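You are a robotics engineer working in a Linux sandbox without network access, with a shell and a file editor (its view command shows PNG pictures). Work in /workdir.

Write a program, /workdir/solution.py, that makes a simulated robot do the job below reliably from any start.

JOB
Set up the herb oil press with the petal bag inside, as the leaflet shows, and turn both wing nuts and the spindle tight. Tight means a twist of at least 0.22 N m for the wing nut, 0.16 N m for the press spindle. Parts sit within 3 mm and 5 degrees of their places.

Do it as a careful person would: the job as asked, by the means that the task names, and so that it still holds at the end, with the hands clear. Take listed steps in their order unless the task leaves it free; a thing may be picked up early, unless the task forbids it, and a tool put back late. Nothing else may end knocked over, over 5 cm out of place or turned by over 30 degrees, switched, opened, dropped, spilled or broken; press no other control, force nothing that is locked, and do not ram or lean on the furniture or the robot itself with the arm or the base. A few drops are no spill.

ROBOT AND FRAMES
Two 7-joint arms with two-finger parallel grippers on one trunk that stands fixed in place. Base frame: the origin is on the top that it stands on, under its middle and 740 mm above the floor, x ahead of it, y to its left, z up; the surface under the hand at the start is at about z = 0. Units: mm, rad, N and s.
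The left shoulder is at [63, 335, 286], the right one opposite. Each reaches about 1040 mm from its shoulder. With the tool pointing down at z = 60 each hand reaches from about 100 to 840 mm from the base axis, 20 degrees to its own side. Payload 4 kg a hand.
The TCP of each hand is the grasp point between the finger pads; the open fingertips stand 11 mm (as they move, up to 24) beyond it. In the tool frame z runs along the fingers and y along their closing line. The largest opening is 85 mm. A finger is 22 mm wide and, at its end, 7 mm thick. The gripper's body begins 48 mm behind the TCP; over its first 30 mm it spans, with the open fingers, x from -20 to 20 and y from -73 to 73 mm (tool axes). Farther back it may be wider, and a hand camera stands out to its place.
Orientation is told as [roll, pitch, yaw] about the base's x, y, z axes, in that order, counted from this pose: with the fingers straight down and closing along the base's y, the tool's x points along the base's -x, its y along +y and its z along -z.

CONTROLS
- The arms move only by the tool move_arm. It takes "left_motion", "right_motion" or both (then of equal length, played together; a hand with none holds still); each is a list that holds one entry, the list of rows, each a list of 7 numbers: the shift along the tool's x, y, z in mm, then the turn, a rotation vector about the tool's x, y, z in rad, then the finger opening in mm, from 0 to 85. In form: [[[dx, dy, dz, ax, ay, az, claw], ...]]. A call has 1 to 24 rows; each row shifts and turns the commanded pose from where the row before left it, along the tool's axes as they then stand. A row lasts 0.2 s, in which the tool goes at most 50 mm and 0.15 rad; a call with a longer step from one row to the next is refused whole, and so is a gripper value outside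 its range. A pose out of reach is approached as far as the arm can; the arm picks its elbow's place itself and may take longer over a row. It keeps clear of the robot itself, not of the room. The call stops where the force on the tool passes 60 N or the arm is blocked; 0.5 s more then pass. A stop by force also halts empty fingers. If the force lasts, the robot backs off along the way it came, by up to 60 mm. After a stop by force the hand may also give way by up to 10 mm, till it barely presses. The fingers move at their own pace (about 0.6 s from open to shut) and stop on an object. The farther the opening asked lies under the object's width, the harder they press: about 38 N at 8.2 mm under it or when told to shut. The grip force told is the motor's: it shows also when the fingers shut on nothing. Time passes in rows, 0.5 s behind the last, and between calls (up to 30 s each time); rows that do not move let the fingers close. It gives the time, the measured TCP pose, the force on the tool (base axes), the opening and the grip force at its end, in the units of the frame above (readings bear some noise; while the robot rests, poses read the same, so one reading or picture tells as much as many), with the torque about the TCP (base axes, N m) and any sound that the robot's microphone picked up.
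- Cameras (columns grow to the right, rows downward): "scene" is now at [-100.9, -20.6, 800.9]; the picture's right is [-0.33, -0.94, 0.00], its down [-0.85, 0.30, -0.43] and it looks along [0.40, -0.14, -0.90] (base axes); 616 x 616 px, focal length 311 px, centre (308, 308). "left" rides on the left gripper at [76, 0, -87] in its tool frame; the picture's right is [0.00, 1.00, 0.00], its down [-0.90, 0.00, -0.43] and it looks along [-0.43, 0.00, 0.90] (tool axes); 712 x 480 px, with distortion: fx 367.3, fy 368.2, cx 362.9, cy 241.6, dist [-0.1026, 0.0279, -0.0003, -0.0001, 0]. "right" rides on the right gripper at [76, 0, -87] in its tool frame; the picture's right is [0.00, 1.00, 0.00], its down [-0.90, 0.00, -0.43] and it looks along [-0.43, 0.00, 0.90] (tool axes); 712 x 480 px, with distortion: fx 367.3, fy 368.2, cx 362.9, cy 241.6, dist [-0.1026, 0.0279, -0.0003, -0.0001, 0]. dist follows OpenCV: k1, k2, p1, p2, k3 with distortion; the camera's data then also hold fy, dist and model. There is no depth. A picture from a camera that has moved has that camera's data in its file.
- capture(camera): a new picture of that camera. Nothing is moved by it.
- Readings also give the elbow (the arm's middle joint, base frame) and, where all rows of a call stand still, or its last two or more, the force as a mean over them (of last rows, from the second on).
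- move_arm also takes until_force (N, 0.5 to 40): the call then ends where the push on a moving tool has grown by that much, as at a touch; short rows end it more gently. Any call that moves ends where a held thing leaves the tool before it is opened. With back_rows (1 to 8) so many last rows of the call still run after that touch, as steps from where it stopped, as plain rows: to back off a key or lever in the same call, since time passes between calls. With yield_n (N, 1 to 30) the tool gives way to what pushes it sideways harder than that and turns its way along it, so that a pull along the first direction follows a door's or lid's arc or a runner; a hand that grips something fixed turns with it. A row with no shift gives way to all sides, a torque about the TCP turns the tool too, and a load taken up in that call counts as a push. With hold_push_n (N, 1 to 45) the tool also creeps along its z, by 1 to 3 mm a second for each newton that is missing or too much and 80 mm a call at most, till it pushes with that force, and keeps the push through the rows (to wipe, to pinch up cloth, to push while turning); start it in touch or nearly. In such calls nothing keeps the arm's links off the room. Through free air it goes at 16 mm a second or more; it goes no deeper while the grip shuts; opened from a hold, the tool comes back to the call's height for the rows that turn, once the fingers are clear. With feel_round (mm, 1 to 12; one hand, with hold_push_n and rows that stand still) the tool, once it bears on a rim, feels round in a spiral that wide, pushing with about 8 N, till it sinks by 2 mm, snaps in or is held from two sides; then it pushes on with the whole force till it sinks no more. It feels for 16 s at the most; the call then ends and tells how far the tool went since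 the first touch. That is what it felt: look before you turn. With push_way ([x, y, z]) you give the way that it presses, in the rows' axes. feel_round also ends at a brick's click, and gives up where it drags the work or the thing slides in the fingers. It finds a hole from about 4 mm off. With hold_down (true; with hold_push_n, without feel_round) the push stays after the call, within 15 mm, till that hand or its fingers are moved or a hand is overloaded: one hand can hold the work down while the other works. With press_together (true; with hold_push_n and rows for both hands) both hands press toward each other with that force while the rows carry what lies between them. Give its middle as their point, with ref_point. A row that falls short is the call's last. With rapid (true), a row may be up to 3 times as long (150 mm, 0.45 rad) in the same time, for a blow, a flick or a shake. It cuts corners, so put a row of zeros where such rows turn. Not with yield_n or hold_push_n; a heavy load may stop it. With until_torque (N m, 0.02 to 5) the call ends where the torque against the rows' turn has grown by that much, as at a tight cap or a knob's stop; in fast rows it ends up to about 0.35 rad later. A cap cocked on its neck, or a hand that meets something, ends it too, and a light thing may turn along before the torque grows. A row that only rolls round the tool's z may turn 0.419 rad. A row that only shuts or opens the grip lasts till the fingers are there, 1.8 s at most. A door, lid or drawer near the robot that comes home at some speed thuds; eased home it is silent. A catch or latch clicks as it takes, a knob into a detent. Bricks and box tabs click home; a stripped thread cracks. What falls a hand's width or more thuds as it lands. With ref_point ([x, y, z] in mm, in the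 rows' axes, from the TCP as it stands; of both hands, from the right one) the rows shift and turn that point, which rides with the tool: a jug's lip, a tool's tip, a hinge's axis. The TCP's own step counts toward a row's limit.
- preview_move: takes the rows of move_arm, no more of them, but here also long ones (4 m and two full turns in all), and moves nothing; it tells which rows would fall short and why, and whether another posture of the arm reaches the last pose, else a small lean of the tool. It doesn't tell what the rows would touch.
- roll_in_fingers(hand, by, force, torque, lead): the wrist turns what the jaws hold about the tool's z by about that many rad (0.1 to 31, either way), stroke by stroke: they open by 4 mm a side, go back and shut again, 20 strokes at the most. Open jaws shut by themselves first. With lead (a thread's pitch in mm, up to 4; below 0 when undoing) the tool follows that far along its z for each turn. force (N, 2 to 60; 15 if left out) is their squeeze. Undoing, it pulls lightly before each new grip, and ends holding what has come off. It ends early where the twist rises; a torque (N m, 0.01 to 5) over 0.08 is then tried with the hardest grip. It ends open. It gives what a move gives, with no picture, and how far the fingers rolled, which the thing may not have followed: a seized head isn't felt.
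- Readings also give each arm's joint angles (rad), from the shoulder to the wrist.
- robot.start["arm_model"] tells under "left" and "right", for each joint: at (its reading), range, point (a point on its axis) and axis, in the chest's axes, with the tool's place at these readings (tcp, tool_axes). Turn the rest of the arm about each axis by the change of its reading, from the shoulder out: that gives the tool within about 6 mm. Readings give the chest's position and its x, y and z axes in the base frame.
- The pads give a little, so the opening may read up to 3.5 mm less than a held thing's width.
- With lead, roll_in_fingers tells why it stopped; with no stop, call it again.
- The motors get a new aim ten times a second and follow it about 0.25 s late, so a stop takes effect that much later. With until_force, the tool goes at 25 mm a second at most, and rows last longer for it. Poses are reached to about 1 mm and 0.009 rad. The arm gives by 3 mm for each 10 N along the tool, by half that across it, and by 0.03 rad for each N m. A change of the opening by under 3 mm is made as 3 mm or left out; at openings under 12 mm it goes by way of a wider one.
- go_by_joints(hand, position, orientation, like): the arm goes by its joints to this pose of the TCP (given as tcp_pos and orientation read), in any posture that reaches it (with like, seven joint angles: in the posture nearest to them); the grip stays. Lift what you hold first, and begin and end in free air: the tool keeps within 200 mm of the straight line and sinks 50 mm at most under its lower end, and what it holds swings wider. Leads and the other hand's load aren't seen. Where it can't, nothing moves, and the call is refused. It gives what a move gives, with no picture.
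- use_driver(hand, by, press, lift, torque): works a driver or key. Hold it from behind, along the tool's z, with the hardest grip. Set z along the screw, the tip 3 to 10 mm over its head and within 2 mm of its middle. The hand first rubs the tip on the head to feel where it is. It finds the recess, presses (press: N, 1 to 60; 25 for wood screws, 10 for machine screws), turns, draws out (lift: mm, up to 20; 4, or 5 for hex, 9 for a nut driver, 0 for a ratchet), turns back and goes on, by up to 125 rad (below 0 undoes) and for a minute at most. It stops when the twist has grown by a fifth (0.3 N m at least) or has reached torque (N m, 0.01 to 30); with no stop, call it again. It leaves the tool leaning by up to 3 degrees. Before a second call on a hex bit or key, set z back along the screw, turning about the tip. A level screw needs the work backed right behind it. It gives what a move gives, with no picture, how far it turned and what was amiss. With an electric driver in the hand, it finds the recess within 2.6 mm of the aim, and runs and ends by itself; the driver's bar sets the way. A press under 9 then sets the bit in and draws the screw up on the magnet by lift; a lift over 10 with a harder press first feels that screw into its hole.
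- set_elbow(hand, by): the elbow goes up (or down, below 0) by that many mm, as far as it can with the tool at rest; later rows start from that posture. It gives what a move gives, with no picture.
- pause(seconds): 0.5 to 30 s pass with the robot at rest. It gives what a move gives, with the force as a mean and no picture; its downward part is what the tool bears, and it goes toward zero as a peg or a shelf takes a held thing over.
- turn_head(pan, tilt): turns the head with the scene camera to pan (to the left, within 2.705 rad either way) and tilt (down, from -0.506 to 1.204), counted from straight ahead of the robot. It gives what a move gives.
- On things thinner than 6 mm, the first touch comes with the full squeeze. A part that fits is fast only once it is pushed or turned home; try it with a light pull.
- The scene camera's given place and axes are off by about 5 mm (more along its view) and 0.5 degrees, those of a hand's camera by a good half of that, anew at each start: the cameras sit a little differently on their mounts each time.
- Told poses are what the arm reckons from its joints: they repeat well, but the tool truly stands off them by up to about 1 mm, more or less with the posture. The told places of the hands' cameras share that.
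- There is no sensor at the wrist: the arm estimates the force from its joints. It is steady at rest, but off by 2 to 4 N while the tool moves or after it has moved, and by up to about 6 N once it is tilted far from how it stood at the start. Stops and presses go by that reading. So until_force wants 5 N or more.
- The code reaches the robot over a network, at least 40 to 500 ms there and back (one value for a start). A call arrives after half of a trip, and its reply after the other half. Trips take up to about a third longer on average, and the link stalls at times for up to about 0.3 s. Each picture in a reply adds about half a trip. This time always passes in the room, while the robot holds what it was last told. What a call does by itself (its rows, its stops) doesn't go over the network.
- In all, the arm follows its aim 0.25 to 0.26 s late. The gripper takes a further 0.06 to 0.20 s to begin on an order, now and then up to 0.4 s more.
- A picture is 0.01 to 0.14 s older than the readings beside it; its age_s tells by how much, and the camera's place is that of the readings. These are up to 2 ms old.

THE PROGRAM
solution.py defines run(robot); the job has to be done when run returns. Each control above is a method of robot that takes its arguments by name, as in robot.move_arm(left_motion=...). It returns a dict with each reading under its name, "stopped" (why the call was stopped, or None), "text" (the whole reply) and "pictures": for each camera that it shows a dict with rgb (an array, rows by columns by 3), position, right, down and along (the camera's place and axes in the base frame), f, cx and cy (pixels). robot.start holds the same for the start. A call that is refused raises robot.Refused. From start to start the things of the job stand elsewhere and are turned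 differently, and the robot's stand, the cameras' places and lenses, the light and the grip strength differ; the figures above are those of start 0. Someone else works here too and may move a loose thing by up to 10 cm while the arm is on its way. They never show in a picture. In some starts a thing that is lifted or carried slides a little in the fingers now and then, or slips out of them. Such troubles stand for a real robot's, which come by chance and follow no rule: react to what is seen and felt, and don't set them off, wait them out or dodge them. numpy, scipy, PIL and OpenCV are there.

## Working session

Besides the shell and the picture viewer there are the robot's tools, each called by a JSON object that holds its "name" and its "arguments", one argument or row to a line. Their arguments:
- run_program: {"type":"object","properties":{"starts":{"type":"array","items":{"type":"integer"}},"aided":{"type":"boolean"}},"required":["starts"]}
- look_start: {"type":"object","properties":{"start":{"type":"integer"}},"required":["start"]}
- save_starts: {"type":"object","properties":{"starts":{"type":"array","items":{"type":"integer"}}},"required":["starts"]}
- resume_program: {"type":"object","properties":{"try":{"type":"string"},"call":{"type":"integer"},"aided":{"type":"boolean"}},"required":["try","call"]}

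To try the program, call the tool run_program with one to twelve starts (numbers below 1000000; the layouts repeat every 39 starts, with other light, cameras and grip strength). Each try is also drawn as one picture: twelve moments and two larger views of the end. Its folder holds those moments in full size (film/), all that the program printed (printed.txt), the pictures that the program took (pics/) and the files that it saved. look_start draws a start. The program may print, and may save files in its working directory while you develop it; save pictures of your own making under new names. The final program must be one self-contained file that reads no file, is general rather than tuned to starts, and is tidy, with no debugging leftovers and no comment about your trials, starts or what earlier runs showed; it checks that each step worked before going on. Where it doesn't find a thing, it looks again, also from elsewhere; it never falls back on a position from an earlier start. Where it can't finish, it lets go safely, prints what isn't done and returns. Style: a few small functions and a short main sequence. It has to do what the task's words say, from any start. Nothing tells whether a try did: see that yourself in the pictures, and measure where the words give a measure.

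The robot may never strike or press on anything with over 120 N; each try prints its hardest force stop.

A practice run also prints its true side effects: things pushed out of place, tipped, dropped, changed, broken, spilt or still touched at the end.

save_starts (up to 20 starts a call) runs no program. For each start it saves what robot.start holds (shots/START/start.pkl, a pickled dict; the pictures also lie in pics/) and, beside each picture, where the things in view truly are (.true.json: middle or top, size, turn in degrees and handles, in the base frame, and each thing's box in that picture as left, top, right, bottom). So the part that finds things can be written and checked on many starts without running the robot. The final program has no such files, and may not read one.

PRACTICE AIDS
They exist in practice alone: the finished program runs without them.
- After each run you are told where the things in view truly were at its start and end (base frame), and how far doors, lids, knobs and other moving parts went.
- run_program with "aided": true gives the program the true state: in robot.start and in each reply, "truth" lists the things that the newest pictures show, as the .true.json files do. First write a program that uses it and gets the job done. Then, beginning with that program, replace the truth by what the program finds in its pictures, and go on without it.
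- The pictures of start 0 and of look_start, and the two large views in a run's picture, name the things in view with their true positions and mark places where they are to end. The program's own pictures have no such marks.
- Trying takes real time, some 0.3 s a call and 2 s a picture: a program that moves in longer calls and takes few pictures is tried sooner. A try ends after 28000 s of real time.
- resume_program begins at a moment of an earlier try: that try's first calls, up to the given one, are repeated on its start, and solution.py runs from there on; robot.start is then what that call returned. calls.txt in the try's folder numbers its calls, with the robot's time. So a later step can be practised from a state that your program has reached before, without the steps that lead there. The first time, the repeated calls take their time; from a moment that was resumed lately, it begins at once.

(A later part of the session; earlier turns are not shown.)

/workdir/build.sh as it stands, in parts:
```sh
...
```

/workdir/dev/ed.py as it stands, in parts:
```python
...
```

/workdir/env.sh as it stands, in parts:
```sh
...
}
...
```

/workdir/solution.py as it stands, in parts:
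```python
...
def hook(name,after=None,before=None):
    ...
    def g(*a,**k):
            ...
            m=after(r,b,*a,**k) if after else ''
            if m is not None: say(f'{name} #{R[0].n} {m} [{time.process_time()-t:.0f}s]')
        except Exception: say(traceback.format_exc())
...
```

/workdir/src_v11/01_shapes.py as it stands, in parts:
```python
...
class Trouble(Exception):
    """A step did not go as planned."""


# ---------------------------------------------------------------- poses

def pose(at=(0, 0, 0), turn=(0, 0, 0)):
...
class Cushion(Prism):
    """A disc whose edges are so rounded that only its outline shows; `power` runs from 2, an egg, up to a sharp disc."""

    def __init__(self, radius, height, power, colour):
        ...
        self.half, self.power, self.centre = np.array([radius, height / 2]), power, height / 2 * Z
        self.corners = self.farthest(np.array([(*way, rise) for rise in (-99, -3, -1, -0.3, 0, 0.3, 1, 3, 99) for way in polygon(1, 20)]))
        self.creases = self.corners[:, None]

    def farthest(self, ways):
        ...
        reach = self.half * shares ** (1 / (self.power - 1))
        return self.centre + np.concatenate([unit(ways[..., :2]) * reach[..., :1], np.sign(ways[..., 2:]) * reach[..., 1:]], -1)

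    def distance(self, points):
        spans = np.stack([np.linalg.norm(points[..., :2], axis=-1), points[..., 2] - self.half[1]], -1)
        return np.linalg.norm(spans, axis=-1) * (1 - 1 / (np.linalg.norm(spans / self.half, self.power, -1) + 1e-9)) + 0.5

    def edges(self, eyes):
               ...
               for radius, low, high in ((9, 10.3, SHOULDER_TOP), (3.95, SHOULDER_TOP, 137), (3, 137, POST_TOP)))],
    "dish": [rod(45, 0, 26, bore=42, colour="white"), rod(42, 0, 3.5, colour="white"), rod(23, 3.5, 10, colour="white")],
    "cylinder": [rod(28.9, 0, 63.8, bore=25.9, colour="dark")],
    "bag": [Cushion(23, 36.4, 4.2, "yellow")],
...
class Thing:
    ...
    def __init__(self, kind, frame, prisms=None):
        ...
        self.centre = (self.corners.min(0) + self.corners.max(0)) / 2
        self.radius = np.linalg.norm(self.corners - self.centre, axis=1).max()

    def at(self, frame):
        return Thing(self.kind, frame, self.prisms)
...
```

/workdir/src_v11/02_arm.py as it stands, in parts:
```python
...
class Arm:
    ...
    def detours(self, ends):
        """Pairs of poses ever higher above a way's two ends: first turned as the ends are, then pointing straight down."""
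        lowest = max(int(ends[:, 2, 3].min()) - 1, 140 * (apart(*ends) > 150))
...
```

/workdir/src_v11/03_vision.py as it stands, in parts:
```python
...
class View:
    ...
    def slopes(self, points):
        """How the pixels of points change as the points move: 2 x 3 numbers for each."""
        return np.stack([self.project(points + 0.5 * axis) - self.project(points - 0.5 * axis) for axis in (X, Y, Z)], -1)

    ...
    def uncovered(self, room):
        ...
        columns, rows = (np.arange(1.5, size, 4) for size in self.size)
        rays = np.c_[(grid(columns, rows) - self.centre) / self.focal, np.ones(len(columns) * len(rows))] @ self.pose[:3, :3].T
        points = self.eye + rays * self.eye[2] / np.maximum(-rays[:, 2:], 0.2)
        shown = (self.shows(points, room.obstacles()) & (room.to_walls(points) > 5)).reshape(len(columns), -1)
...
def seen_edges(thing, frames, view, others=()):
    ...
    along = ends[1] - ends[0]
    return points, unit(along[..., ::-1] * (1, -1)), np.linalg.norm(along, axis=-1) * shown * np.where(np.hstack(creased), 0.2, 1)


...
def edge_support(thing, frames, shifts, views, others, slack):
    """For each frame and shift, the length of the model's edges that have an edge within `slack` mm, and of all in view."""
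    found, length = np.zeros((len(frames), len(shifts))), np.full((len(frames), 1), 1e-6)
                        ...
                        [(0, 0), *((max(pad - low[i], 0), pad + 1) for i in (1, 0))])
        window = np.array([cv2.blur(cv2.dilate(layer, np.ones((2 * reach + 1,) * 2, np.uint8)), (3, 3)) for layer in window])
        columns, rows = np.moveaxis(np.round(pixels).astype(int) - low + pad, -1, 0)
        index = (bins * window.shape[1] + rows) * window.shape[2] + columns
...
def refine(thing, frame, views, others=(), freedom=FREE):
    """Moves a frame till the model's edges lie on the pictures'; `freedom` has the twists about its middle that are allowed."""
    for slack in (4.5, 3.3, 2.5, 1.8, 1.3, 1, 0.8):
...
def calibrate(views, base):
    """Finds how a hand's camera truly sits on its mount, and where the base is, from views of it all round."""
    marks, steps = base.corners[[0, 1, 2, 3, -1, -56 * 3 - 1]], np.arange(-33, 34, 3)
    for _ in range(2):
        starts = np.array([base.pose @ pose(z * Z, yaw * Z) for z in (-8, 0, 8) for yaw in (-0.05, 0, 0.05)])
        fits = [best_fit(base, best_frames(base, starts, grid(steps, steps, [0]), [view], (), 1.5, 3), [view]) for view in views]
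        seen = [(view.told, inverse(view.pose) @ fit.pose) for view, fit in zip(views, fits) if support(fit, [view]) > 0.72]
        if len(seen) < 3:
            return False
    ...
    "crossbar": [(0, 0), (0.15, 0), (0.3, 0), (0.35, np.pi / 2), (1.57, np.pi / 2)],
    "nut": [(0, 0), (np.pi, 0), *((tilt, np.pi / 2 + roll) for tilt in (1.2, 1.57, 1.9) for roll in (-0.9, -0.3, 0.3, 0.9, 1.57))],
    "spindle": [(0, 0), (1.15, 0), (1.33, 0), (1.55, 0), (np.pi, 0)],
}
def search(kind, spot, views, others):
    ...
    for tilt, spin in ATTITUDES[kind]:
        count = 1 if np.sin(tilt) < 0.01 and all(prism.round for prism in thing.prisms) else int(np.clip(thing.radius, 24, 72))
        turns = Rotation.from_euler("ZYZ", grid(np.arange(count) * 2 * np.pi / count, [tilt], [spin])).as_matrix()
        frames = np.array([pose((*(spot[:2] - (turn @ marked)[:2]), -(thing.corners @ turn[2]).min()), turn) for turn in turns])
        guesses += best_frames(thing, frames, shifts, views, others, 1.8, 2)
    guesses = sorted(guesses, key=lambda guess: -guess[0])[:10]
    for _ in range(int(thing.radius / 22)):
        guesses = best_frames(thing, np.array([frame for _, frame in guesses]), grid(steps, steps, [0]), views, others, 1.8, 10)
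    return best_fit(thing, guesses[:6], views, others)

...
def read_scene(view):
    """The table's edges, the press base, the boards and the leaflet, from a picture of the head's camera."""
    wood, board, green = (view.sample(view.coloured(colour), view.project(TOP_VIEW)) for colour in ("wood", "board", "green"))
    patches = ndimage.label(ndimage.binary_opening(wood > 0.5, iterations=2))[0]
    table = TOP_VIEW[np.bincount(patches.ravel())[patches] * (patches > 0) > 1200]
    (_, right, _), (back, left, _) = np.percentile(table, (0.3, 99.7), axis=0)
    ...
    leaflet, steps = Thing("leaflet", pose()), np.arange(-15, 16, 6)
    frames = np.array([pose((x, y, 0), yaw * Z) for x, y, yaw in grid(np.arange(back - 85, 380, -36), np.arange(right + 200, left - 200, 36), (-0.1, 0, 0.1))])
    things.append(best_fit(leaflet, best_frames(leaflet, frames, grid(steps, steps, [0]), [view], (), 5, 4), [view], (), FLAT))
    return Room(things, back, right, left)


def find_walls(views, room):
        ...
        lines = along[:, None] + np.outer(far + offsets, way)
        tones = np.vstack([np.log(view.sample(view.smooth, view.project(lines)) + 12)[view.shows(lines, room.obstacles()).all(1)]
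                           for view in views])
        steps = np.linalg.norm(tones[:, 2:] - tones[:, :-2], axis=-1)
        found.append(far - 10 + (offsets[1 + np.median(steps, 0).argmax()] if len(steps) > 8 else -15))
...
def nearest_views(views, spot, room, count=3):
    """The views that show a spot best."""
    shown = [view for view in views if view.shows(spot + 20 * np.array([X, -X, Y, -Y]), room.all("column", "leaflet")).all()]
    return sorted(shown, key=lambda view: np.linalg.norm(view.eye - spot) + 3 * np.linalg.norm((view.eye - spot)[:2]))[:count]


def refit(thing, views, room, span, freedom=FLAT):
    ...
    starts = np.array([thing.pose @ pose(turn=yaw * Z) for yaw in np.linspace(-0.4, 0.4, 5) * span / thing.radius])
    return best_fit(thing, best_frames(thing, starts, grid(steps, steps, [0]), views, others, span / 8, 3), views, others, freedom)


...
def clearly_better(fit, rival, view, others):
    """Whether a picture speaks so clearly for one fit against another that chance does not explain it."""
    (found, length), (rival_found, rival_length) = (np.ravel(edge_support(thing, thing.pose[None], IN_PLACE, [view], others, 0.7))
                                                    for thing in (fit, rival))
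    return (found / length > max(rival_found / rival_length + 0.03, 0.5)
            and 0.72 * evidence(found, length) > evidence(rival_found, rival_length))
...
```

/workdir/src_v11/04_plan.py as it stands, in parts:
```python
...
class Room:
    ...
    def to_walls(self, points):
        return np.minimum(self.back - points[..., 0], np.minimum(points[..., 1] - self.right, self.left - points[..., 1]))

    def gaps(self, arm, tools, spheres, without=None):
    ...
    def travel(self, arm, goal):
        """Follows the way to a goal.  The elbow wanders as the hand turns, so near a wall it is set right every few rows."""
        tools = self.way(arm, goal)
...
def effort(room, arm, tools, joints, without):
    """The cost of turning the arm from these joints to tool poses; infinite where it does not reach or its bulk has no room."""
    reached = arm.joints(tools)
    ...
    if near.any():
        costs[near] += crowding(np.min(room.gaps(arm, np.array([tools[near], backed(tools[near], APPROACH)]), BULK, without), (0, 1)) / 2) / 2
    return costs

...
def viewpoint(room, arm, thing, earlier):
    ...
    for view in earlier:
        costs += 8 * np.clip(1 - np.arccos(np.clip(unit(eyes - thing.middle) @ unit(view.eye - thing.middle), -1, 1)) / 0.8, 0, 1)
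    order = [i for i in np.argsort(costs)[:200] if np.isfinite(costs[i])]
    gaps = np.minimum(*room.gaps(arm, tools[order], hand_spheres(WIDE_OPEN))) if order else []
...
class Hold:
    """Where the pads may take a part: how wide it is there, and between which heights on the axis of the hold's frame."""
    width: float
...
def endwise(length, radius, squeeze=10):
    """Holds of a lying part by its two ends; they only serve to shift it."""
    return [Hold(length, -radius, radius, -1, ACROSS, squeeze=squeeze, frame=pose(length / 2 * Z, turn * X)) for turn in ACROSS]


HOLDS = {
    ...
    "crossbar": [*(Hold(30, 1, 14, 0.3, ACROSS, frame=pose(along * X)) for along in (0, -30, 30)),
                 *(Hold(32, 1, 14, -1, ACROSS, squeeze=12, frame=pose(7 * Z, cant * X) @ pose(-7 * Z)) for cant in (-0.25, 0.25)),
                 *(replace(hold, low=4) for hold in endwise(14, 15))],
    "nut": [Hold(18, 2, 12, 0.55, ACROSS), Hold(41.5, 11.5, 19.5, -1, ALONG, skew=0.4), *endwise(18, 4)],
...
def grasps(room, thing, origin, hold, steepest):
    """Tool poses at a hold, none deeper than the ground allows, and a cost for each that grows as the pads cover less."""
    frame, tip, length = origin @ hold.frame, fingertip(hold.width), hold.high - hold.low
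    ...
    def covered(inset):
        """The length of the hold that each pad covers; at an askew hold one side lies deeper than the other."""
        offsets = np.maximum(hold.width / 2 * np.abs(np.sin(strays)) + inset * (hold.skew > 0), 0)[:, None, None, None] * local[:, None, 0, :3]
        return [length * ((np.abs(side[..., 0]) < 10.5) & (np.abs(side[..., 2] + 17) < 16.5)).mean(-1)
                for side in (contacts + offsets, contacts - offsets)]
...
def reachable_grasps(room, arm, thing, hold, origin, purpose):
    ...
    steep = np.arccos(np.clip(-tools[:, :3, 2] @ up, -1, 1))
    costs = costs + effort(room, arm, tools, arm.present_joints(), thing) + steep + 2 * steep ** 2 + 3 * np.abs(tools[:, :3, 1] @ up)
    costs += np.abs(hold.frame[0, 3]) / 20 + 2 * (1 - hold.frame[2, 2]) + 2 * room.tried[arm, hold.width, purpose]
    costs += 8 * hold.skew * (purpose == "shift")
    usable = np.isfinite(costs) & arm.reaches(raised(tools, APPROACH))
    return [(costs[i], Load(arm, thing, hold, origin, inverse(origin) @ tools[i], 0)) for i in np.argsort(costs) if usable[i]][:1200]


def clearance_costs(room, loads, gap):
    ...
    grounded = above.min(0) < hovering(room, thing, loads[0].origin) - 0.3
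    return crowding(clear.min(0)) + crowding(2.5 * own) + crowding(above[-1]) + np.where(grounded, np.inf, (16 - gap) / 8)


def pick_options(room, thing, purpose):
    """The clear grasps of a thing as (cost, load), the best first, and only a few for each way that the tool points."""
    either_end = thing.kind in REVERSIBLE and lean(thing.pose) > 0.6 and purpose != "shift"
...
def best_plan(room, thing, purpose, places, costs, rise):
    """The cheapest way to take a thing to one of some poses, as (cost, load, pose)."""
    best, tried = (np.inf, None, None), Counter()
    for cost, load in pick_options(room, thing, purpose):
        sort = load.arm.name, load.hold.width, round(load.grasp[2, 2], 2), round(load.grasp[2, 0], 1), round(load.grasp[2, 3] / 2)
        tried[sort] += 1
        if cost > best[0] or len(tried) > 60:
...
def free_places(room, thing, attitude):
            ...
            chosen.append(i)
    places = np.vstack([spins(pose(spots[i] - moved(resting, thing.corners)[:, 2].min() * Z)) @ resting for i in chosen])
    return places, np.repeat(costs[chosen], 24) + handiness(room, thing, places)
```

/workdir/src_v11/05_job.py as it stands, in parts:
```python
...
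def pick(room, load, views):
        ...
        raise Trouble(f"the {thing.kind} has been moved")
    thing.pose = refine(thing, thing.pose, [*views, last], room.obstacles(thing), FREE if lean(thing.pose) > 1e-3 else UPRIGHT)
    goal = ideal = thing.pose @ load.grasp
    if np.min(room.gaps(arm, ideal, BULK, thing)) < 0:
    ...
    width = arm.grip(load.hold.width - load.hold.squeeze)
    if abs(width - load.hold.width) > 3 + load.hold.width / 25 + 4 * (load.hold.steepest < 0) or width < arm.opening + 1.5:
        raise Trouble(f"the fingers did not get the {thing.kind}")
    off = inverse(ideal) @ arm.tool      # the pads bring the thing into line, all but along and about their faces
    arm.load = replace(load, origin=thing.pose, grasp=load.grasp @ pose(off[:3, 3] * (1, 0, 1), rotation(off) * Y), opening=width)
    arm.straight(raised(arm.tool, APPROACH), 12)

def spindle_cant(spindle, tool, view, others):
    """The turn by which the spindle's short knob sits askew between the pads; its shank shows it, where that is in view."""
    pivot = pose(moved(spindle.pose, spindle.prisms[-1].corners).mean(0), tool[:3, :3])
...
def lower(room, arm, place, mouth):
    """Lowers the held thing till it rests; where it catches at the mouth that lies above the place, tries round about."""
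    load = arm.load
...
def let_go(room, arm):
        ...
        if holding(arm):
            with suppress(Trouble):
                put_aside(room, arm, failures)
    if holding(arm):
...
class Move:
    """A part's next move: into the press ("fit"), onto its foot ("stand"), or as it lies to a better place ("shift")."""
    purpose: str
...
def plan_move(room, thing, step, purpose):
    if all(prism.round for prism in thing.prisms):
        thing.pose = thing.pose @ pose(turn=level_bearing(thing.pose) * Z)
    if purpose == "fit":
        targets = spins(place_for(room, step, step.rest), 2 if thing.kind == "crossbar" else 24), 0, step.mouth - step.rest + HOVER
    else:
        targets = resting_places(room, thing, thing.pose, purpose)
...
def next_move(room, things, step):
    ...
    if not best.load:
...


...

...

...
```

```bash
cd /workdir && . ./env.sh && cat > /tmp/tidy.py <<'E'
from ed import sub
sub('''    """A disc whose edges are so rounded that only its outline shows; `power` runs from 2, an egg, up to a sharp disc."""''',
    '''    """A disc so rounded that only its outline shows; `power` runs from 2, an egg, up to a sharp disc."""''')
sub('''        self.corners = self.farthest(np.array([(*way, rise) for rise in (-99, -3, -1, -0.3, 0, 0.3, 1, 3, 99) for way in polygon(1, 20)]))
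''','''        rises = (-99, -3, -1, -0.3, 0, 0.3, 1, 3, 99)
        self.corners = self.farthest(np.array([(*way, rise) for rise in rises for way in polygon(1, 20)]))
''')
sub('''        return self.centre + np.concatenate([unit(ways[..., :2]) * reach[..., :1], np.sign(ways[..., 2:]) * reach[..., 1:]], -1)
''','''        out, up = unit(ways[..., :2]) * reach[..., :1], np.sign(ways[..., 2:]) * reach[..., 1:]
        return self.centre + np.concatenate([out, up], -1)
''')
sub('''        return np.linalg.norm(spans, axis=-1) * (1 - 1 / (np.linalg.norm(spans / self.half, self.power, -1) + 1e-9)) + 0.5
''','''        scale = np.linalg.norm(spans / self.half, self.power, -1) + 1e-9
        return np.linalg.norm(spans, axis=-1) * (1 - 1 / scale) + 0.5
''')
sub('''rod(42, 0, 3.5, colour="white"), rod(23, 3.5, 10, colour="white")],''','''rod(42, 0, 3.5, colour="white"),
             rod(23, 3.5, 10, colour="white")],''')
sub('''"""Pairs of poses ever higher above a way's two ends: first turned as the ends are, then pointing straight down."""''',
    '''"""Pairs of poses ever higher above a way's ends: first turned as the ends are, then pointing down."""''')
sub('''        return np.stack([self.project(points + 0.5 * axis) - self.project(points - 0.5 * axis) for axis in (X, Y, Z)], -1)''',
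    '''        return np.stack([self.project(points + half) - self.project(points - half) for half in np.eye(3) / 2], -1)''')
sub('''        rays = np.c_[(grid(columns, rows) - self.centre) / self.focal, np.ones(len(columns) * len(rows))] @ self.pose[:3, :3].T
''','''        sights = (grid(columns, rows) - self.centre) / self.focal
        rays = np.c_[sights, np.ones(len(sights))] @ self.pose[:3, :3].T
''')
sub('''    return points, unit(along[..., ::-1] * (1, -1)), np.linalg.norm(along, axis=-1) * shown * np.where(np.hstack(creased), 0.2, 1)
''','''    weights = np.linalg.norm(along, axis=-1) * shown * np.where(np.hstack(creased), 0.2, 1)
    return points, unit(along[..., ::-1] * (1, -1)), weights
''')
sub('''"""For each frame and shift, the length of the model's edges that have an edge within `slack` mm, and of all in view."""''',
    '''"""For each frame and shift, how long the model's edges are that meet an edge within `slack` mm; and all in view."""''')
sub('''        window = np.array([cv2.blur(cv2.dilate(layer, np.ones((2 * reach + 1,) * 2, np.uint8)), (3, 3)) for layer in window])
''','''        square = np.ones((2 * reach + 1,) * 2, np.uint8)
        window = np.array([cv2.blur(cv2.dilate(layer, square), (3, 3)) for layer in window])
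''')
sub('''"""Moves a frame till the model's edges lie on the pictures'; `freedom` has the twists about its middle that are allowed."""''',
    '''"""Moves a frame till the model's edges lie on the pictures'; `freedom` has the twists that it may make."""''')
sub('''    marks, steps = base.corners[[0, 1, 2, 3, -1, -56 * 3 - 1]], np.arange(-33, 34, 3)
''','''    marks = np.vstack([base.corners[:4], *(base.prisms[tip].corners[-1] for tip in (-1, -4))])      # plate and posts
    shifts = grid(*[np.arange(-33, 34, 3)] * 2, [0])
''')
sub('''best_frames(base, starts, grid(steps, steps, [0]), [view], (), 1.5, 3), [view]) for view in views]
        seen = [(view.told, inverse(view.pose) @ fit.pose) for view, fit in zip(views, fits) if support(fit, [view]) > 0.72]
''','''best_frames(base, starts, shifts, [view], (), 1.5, 3), [view]) for view in views]
        seen = [(view.told, inverse(view.pose) @ fit.pose) for view, fit in zip(views, fits)
                if support(fit, [view]) > 0.72]
''')
sub('''    "nut": [(0, 0), (np.pi, 0), *((tilt''','''    "nut": [(0, 0), (np.pi, 0),
            *((tilt''')
sub('''        count = 1 if np.sin(tilt) < 0.01 and all(prism.round for prism in thing.prisms) else int(np.clip(thing.radius, 24, 72))
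''','''        count = 1 if np.sin(tilt) < 0.01 and thing.round else int(np.clip(thing.radius, 24, 72))
''')
sub('''    if all(prism.round for prism in thing.prisms):
        thing.pose''','''    if thing.round:
        thing.pose''')
sub('''        self.radius = np.linalg.norm(self.corners - self.centre, axis=1).max()
''','''        self.radius = np.linalg.norm(self.corners - self.centre, axis=1).max()
        self.round = all(prism.round for prism in self.prisms)
''')
sub('''        frames = np.array([pose((*(spot[:2] - (turn @ marked)[:2]), -(thing.corners @ turn[2]).min()), turn) for turn in turns])
''','''        frames = np.array([pose((*(spot[:2] - (turn @ marked)[:2]), -(thing.corners @ turn[2]).min()), turn)
                           for turn in turns])
''')
sub('''        guesses = best_frames(thing, np.array([frame for _, frame in guesses]), grid(steps, steps, [0]), views, others, 1.8, 10)
''','''        frames = np.array([frame for _, frame in guesses])
        guesses = best_frames(thing, frames, grid(steps, steps, [0]), views, others, 1.8, 10)
''')
sub('''    wood, board, green = (view.sample(view.coloured(colour), view.project(TOP_VIEW)) for colour in ("wood", "board", "green"))
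''','''    wood, board, green = (view.sample(view.coloured(colour), view.project(TOP_VIEW))
                          for colour in ("wood", "board", "green"))
''')
sub('''    frames = np.array([pose((x, y, 0), yaw * Z) for x, y, yaw in grid(np.arange(back - 85, 380, -36), np.arange(right + 200, left - 200, 36), (-0.1, 0, 0.1))])
    things.append(best_fit(leaflet, best_frames(leaflet, frames, grid(steps, steps, [0]), [view], (), 5, 4), [view], (), FLAT))
    return Room(things, back, right, left)
''','''    places = grid(np.arange(back - 85, 380, -36), np.arange(right + 200, left - 200, 36), (-0.1, 0, 0.1))
    frames = np.array([pose((x, y, 0), yaw * Z) for x, y, yaw in places])
    guesses = best_frames(leaflet, frames, grid(steps, steps, [0]), [view], (), 5, 4)
    return Room([*things, best_fit(leaflet, guesses, [view], (), FLAT)], back, right, left)
''')
sub('''        tones = np.vstack([np.log(view.sample(view.smooth, view.project(lines)) + 12)[view.shows(lines, room.obstacles()).all(1)]
                           for view in views])
''','''        colours = [view.sample(view.smooth, view.project(lines))[view.shows(lines, room.obstacles()).all(1)]
                   for view in views]
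        tones = np.log(np.vstack(colours) + 12)
''')
sub('''    shown = [view for view in views if view.shows(spot + 20 * np.array([X, -X, Y, -Y]), room.all("column", "leaflet")).all()]
    return sorted(shown, key=lambda view: np.linalg.norm(view.eye - spot) + 3 * np.linalg.norm((view.eye - spot)[:2]))[:count]
''','''    around = spot + 20 * np.array([X, -X, Y, -Y])
    shown = [view for view in views if view.shows(around, room.all("column", "leaflet")).all()]
    shown.sort(key=lambda view: np.linalg.norm(view.eye - spot) + 3 * np.linalg.norm((view.eye - spot)[:2]))
    return shown[:count]
''')
sub('''    return best_fit(thing, best_frames(thing, starts, grid(steps, steps, [0]), views, others, span / 8, 3), views, others, freedom)
''','''    guesses = best_frames(thing, starts, grid(steps, steps, [0]), views, others, span / 8, 3)
    return best_fit(thing, guesses, views, others, freedom)
''')
sub('''    (found, length), (rival_found, rival_length) = (np.ravel(edge_support(thing, thing.pose[None], IN_PLACE, [view], others, 0.7))
                                                    for thing in (fit, rival))
''','''    found, length = np.ravel(edge_support(fit, fit.pose[None], IN_PLACE, [view], others, 0.7))
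    rival_found, rival_length = np.ravel(edge_support(rival, rival.pose[None], IN_PLACE, [view], others, 0.7))
''')
sub('''        return np.minimum(self.back - points[..., 0], np.minimum(points[..., 1] - self.right, self.left - points[..., 1]))
''','''        x, y = points[..., 0], points[..., 1]
        return np.minimum(self.back - x, np.minimum(y - self.right, self.left - y))
''')
sub('''The elbow wanders as the hand turns, so near a wall it is set right every few rows."""''','''The elbow wanders as the hand turns, so near a wall it is often set right."""''')
sub('''"""The cost of turning the arm from these joints to tool poses; infinite where it does not reach or its bulk has no room."""''',
    '''"""The cost of turning the arm from these joints to tool poses; infinite out of reach or without room."""''')
sub('''        costs[near] += crowding(np.min(room.gaps(arm, np.array([tools[near], backed(tools[near], APPROACH)]), BULK, without), (0, 1)) / 2) / 2
''','''        gaps = room.gaps(arm, np.array([tools[near], backed(tools[near], APPROACH)]), BULK, without)
        costs[near] += crowding(np.min(gaps, (0, 1)) / 2) / 2
''')
sub('''        costs += 8 * np.clip(1 - np.arccos(np.clip(unit(eyes - thing.middle) @ unit(view.eye - thing.middle), -1, 1)) / 0.8, 0, 1)
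''','''        angles = np.arccos(np.clip(unit(eyes - thing.middle) @ unit(view.eye - thing.middle), -1, 1))
        costs += 8 * np.clip(1 - angles / 0.8, 0, 1)
''')
sub('''"""Where the pads may take a part: how wide it is there, and between which heights on the axis of the hold's frame."""''',
    '''"""Where the pads may take a part: how wide it is there, and between which heights on the axis of `frame`."""''')
sub('''    return [Hold(length, -radius, radius, -1, ACROSS, squeeze=squeeze, frame=pose(length / 2 * Z, turn * X)) for turn in ACROSS]
''','''    return [Hold(length, -radius, radius, -1, ACROSS, squeeze=squeeze, frame=pose(length / 2 * Z, turn * X))
            for turn in ACROSS]
''')
sub('''frame=pose(7 * Z, cant * X) @ pose(-7 * Z)) for cant in (-0.25, 0.25)),''','''frame=pose(7 * Z, cant * X) @ pose(-7 * Z))
                   for cant in (-0.25, 0.25)),''')
sub('''"""Tool poses at a hold, none deeper than the ground allows, and a cost for each that grows as the pads cover less."""''',
    '''"""Tool poses at a hold, none deeper than the ground allows, with costs that grow as the pads cover less."""''')
sub('''        offsets = np.maximum(hold.width / 2 * np.abs(np.sin(strays)) + inset * (hold.skew > 0), 0)[:, None, None, None] * local[:, None, 0, :3]
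''','''        depths = np.maximum(hold.width / 2 * np.abs(np.sin(strays)) + inset * (hold.skew > 0), 0)
        offsets = depths[:, None, None, None] * local[:, None, 0, :3]
''')
sub('''    costs = costs + effort(room, arm, tools, arm.present_joints(), thing) + steep + 2 * steep ** 2 + 3 * np.abs(tools[:, :3, 1] @ up)
''','''    costs = (costs + effort(room, arm, tools, arm.present_joints(), thing)
             + steep + 2 * steep ** 2 + 3 * np.abs(tools[:, :3, 1] @ up))
''')
sub('''    return [(costs[i], Load(arm, thing, hold, origin, inverse(origin) @ tools[i], 0)) for i in np.argsort(costs) if usable[i]][:1200]
''','''    order = [i for i in np.argsort(costs) if usable[i]][:1200]
    return [(costs[i], Load(arm, thing, hold, origin, inverse(origin) @ tools[i], 0)) for i in order]
''')
sub('''    return crowding(clear.min(0)) + crowding(2.5 * own) + crowding(above[-1]) + np.where(grounded, np.inf, (16 - gap) / 8)
''','''    costs = crowding(clear.min(0)) + crowding(2.5 * own) + crowding(above[-1])
    return costs + np.where(grounded, np.inf, (16 - gap) / 8)
''')
sub('''"""The clear grasps of a thing as (cost, load), the best first, and only a few for each way that the tool points."""''',
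    '''"""The clear grasps of a thing as (cost, load), the best first."""''')
sub('''    """The cheapest way to take a thing to one of some poses, as (cost, load, pose)."""''',
    '''    """The cheapest way to take a thing to one of some poses, as (cost, load, pose); of like grasps, two are tried."""''')
sub('''        sort = load.arm.name, load.hold.width, round(load.grasp[2, 2], 2), round(load.grasp[2, 0], 1), round(load.grasp[2, 3] / 2)
''','''        side, _, down, height = load.grasp[2]
        sort = load.arm.name, load.hold.width, round(down, 2), round(side, 1), round(height / 2)
''')
sub('''    places = np.vstack([spins(pose(spots[i] - moved(resting, thing.corners)[:, 2].min() * Z)) @ resting for i in chosen])
''','''    lowest = moved(resting, thing.corners)[:, 2].min()
    places = np.vstack([spins(pose(spots[i] - lowest * Z)) @ resting for i in chosen])
''')
sub('''    thing.pose = refine(thing, thing.pose, [*views, last], room.obstacles(thing), FREE if lean(thing.pose) > 1e-3 else UPRIGHT)
''','''    freedom = FREE if lean(thing.pose) > 1e-3 else UPRIGHT
    thing.pose = refine(thing, thing.pose, [*views, last], room.obstacles(thing), freedom)
''')
sub('''    if abs(width - load.hold.width) > 3 + load.hold.width / 25 + 4 * (load.hold.steepest < 0) or width < arm.opening + 1.5:
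''','''    tolerance = 3 + load.hold.width / 25 + 4 * (load.hold.steepest < 0)
    if abs(width - load.hold.width) > tolerance or width < arm.opening + 1.5:
''')
sub('''    arm.load = replace(load, origin=thing.pose, grasp=load.grasp @ pose(off[:3, 3] * (1, 0, 1), rotation(off) * Y), opening=width)
''','''    grasp = load.grasp @ pose(off[:3, 3] * (1, 0, 1), rotation(off) * Y)
    arm.load = replace(load, origin=thing.pose, grasp=grasp, opening=width)
''')
sub('''"""The turn by which the spindle's short knob sits askew between the pads; its shank shows it, where that is in view."""''',
    '''"""The turn by which the spindle's short knob sits askew between the pads, as far as its shank shows it."""''')
sub('''"""Lowers the held thing till it rests; where it catches at the mouth that lies above the place, tries round about."""''',
    '''"""Lowers the held thing till it rests; if it catches at the mouth above its place, tries round about."""''')
sub('''"""A part's next move: into the press ("fit"), onto its foot ("stand"), or as it lies to a better place ("shift")."""''',
    '''"""A part's next move: into the press ("fit"), onto its foot ("stand"), or as it lies to elsewhere ("shift")."""''')
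sub('''        targets = spins(place_for(room, step, step.rest), 2 if thing.kind == "crossbar" else 24), 0, step.mouth - step.rest + HOVER
''','''        places = spins(place_for(room, step, step.rest), 2 if thing.kind == "crossbar" else 24)
        targets = places, 0, step.mouth - step.rest + HOVER
''')
sub('''        if not best.load and other not in things and np.linalg.norm(other.middle - things[0].middle) < other.radius + 80:
''','''        in_the_way = other not in things and np.linalg.norm(other.middle - things[0].middle) < other.radius + 80
        if in_the_way and not best.load:
''')
sub('''    guesses = best_frames(thing, spins(place, 36 if step.pitch else 2), grid((-1, 0, 1), (-1, 0, 1), [0]), [view], others, 1, 2)
    fit = best_fit(thing, guesses, [view], others, FLAT)
''','''    frames, shifts = spins(place, 36 if step.pitch else 2), grid((-1, 0, 1), (-1, 0, 1), [0])
    fit = best_fit(thing, best_frames(thing, frames, shifts, [view], others, 1, 2), [view], others, FLAT)
''')
sub('''    grasp = inverse(axis) @ arm.tool
    arm.move([axis @ pose(-(1 + pitch * angle / (2 * np.pi)) * Z, -angle * Z) @ grasp for angle in np.linspace(0, 1.3, 11)],
             until_torque=STROKE_TWIST)
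''','''    grasp, angles = inverse(axis) @ arm.tool, np.linspace(0, 1.3, 11)
    arm.move([axis @ pose(-(1 + pitch * angle / (2 * np.pi)) * Z, -angle * Z) @ grasp for angle in angles],
             until_torque=STROKE_TWIST)
''')
sub('''0.33, 0.42, 0.25      # well above what is asked, since the torque is only estimated''','''0.33, 0.42, 0.25      # above what is asked: the torque is only estimated''')
sub('''    The twist is the mean of two estimates: the rise of the arm's torque, and how hard the wings press the fingers apart.''',
    '''    The twist is the mean of two estimates: the rise of the arm's torque, and how hard the wings part the fingers.''')
sub('''    """A step did not go as planned."""
''','''    """A step did not go as planned."""


SETBACKS = Trouble, ValueError, IndexError      # the last two are how a fit or a plan fails that has nothing to go on
''')
sub('''        except Trouble as trouble:
            troubles.append(trouble)''','''        except SETBACKS as trouble:
            troubles.append(trouble)''')
sub('''    except Trouble as trouble:
        print(''','''    except SETBACKS as trouble:
        print(''')
sub('''        with suppress(Trouble):
            let_go(room, arm)''','''        with suppress(*SETBACKS):
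            let_go(room, arm)''')
sub('''            with suppress(Trouble):
                put_aside''','''            with suppress(*SETBACKS):
                put_aside''')
E
python /tmp/tidy.py && ./build.sh && awk 'length>120 {print FILENAME":"FNR":"length}' src/*.py; cat dev/rerun.py
```

```text
1833 solution.py
"""dev: replays a hooked run offline and saves the state at each check_grasp -> runs/X/grasps.pkl"""
import sys,glob,pickle,os,cv2,numpy as np,traceback
sys.path.insert(0,'/workdir/dev')
from data import log
cv2.setNumThreads(1)
def go(d):
    src=open(d+'/solution.py').read().split('import sys, time, traceback, pickle')[0]
    import types; M=types.ModuleType('m'); sys.modules['m']=M; G=M.__dict__; exec(compile(src,'s','exec'),G)
    L=log(d); files=[f for f in sorted(glob.glob(d+'/pics/*.png'),key=lambda f:int(f.split('/')[-1].split('_')[0])) if '/000_' not in f]
    class Done(BaseException): pass
    class Fake:
        start=L[0][2]; n=0; caps=0
        class Refused(Exception): pass
        def __getattr__(s,name):
            def f(**k):
                s.n+=1
                if s.n>=len(L) or L[s.n][0]!=name: raise Done(f'{s.n}/{len(L)} {name}')
                r=dict(L[s.n][2])
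                if name=='capture':
                    c=k['camera']; r['pictures']={c:dict(r['pictures'][c],rgb=cv2.imread(files[s.caps])[...,::-1].copy())}; s.file=files[s.caps]; s.caps+=1; s.last=r
                return r
            return f
    robot=Fake(); out=[]; cg=G['check_grasp']
    def check(room,arm,view,*a):
        ld=arm.load
        out.append(dict(n=robot.n,file=robot.file,picture={a:b for a,b in robot.last['pictures'][arm.name].items() if a!='rgb'},truth=robot.last.get('truth'),mount=arm.mount.copy(),tool=arm.tool,read=float(arm.read('opening')),
            kind=ld.thing.kind,grasp=ld.grasp.copy(),opening=ld.opening,origin=ld.origin.copy(),width=ld.hold.width,others=[(t.kind,t.pose.copy()) for t in room.things if t is not ld.thing],
            by=traceback.extract_stack()[-2].name))
        return cg(room,arm,view,*a)
    G['check_grasp']=check
    try: G['run'](robot); end='end'
    except Done as e: end=str(e)
    except Exception as e: end=repr(e)
    pickle.dump(out,open(d+'/grasps.pkl','wb')); print(d,len(out),end,robot.n,len(L),flush=True)
for d in sys.argv[1:]: go(d)
```

```bash
cd /workdir && . ./env.sh && cat > dev/same.py <<'E'
"""dev: replays a hooked run offline with the present solution.py and compares the calls"""
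import sys,glob,cv2,numpy as np,types,time
sys.path.insert(0,'/workdir/dev')
from data import log
cv2.setNumThreads(1)
def go(d):
    src=open('/workdir/solution.py').read().split('import sys, time, traceback, pickle')[0]
    M=types.ModuleType('m'); sys.modules['m']=M; G=M.__dict__; exec(compile(src,'s','exec'),G)
    L=log(d); files=[f for f in sorted(glob.glob(d+'/pics/*.png'),key=lambda f:int(f.split('/')[-1].split('_')[0])) if '/000_' not in f]
    class Done(BaseException): pass
    class Fake:
        start={k:v for k,v in L[0][2].items() if k!='truth'}; n=0; caps=0; worst=0
        class Refused(Exception): pass
        def __getattr__(s,name):
            def f(**k):
                s.n+=1
                if s.n>=len(L) or L[s.n][0]!=name or set(k)!=set(L[s.n][1]): raise Done(f'{s.n}/{len(L)} {name}')
                for a,b in k.items():
                    o=L[s.n][1][a]
                    if isinstance(b,str): assert b==o
                    elif np.shape(b)!=np.shape(o): raise Done(f'{s.n}/{len(L)} {name} shape')
                    else: s.worst=max(s.worst,np.abs(np.subtract(b,o)).max())
                r={a:b for a,b in L[s.n][2].items() if a!='truth'}
                if name=='capture':
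                    c=k['camera']; r['pictures']={c:dict(r['pictures'][c],rgb=cv2.imread(files[s.caps])[...,::-1].copy())}; s.caps+=1
                return r
            return f
    robot=Fake(); t=time.process_time()
    try: G['run'](robot); end='end'
    except Done as e: end=str(e)
    print(d,end,robot.n,len(L),'worst',robot.worst,f'{time.process_time()-t:.0f}s',flush=True)
for d in sys.argv[1:]: go(d)
E
(OMP_NUM_THREADS=1 python dev/same.py runs/037_start113 &  OMP_NUM_THREADS=1 python dev/same.py runs/037_start129; wait)
```

```text
The press is set up; both wing nuts and the spindle are tight.
runs/037_start113 end 524 525 worst 0 65s
The press is set up; both wing nuts and the spindle are tight.
runs/037_start129 end 605 606 worst 0 118s
```

```bash
cd /workdir && cp -r src src_v12 && ./build.sh && cp solution.py final_v12.py && grep -n "truth\|open(\|/workdir\|import " solution.py
```

```text
1833 solution.py
6:from collections import Counter
7:from contextlib import suppress
8:from dataclasses import dataclass, field, replace
9:from functools import cached_property
10:from itertools import product
12:import cv2
13:import numpy as np
14:from scipy import ndimage
15:from scipy.optimize import least_squares
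16:from scipy.spatial.transform import Rotation
```

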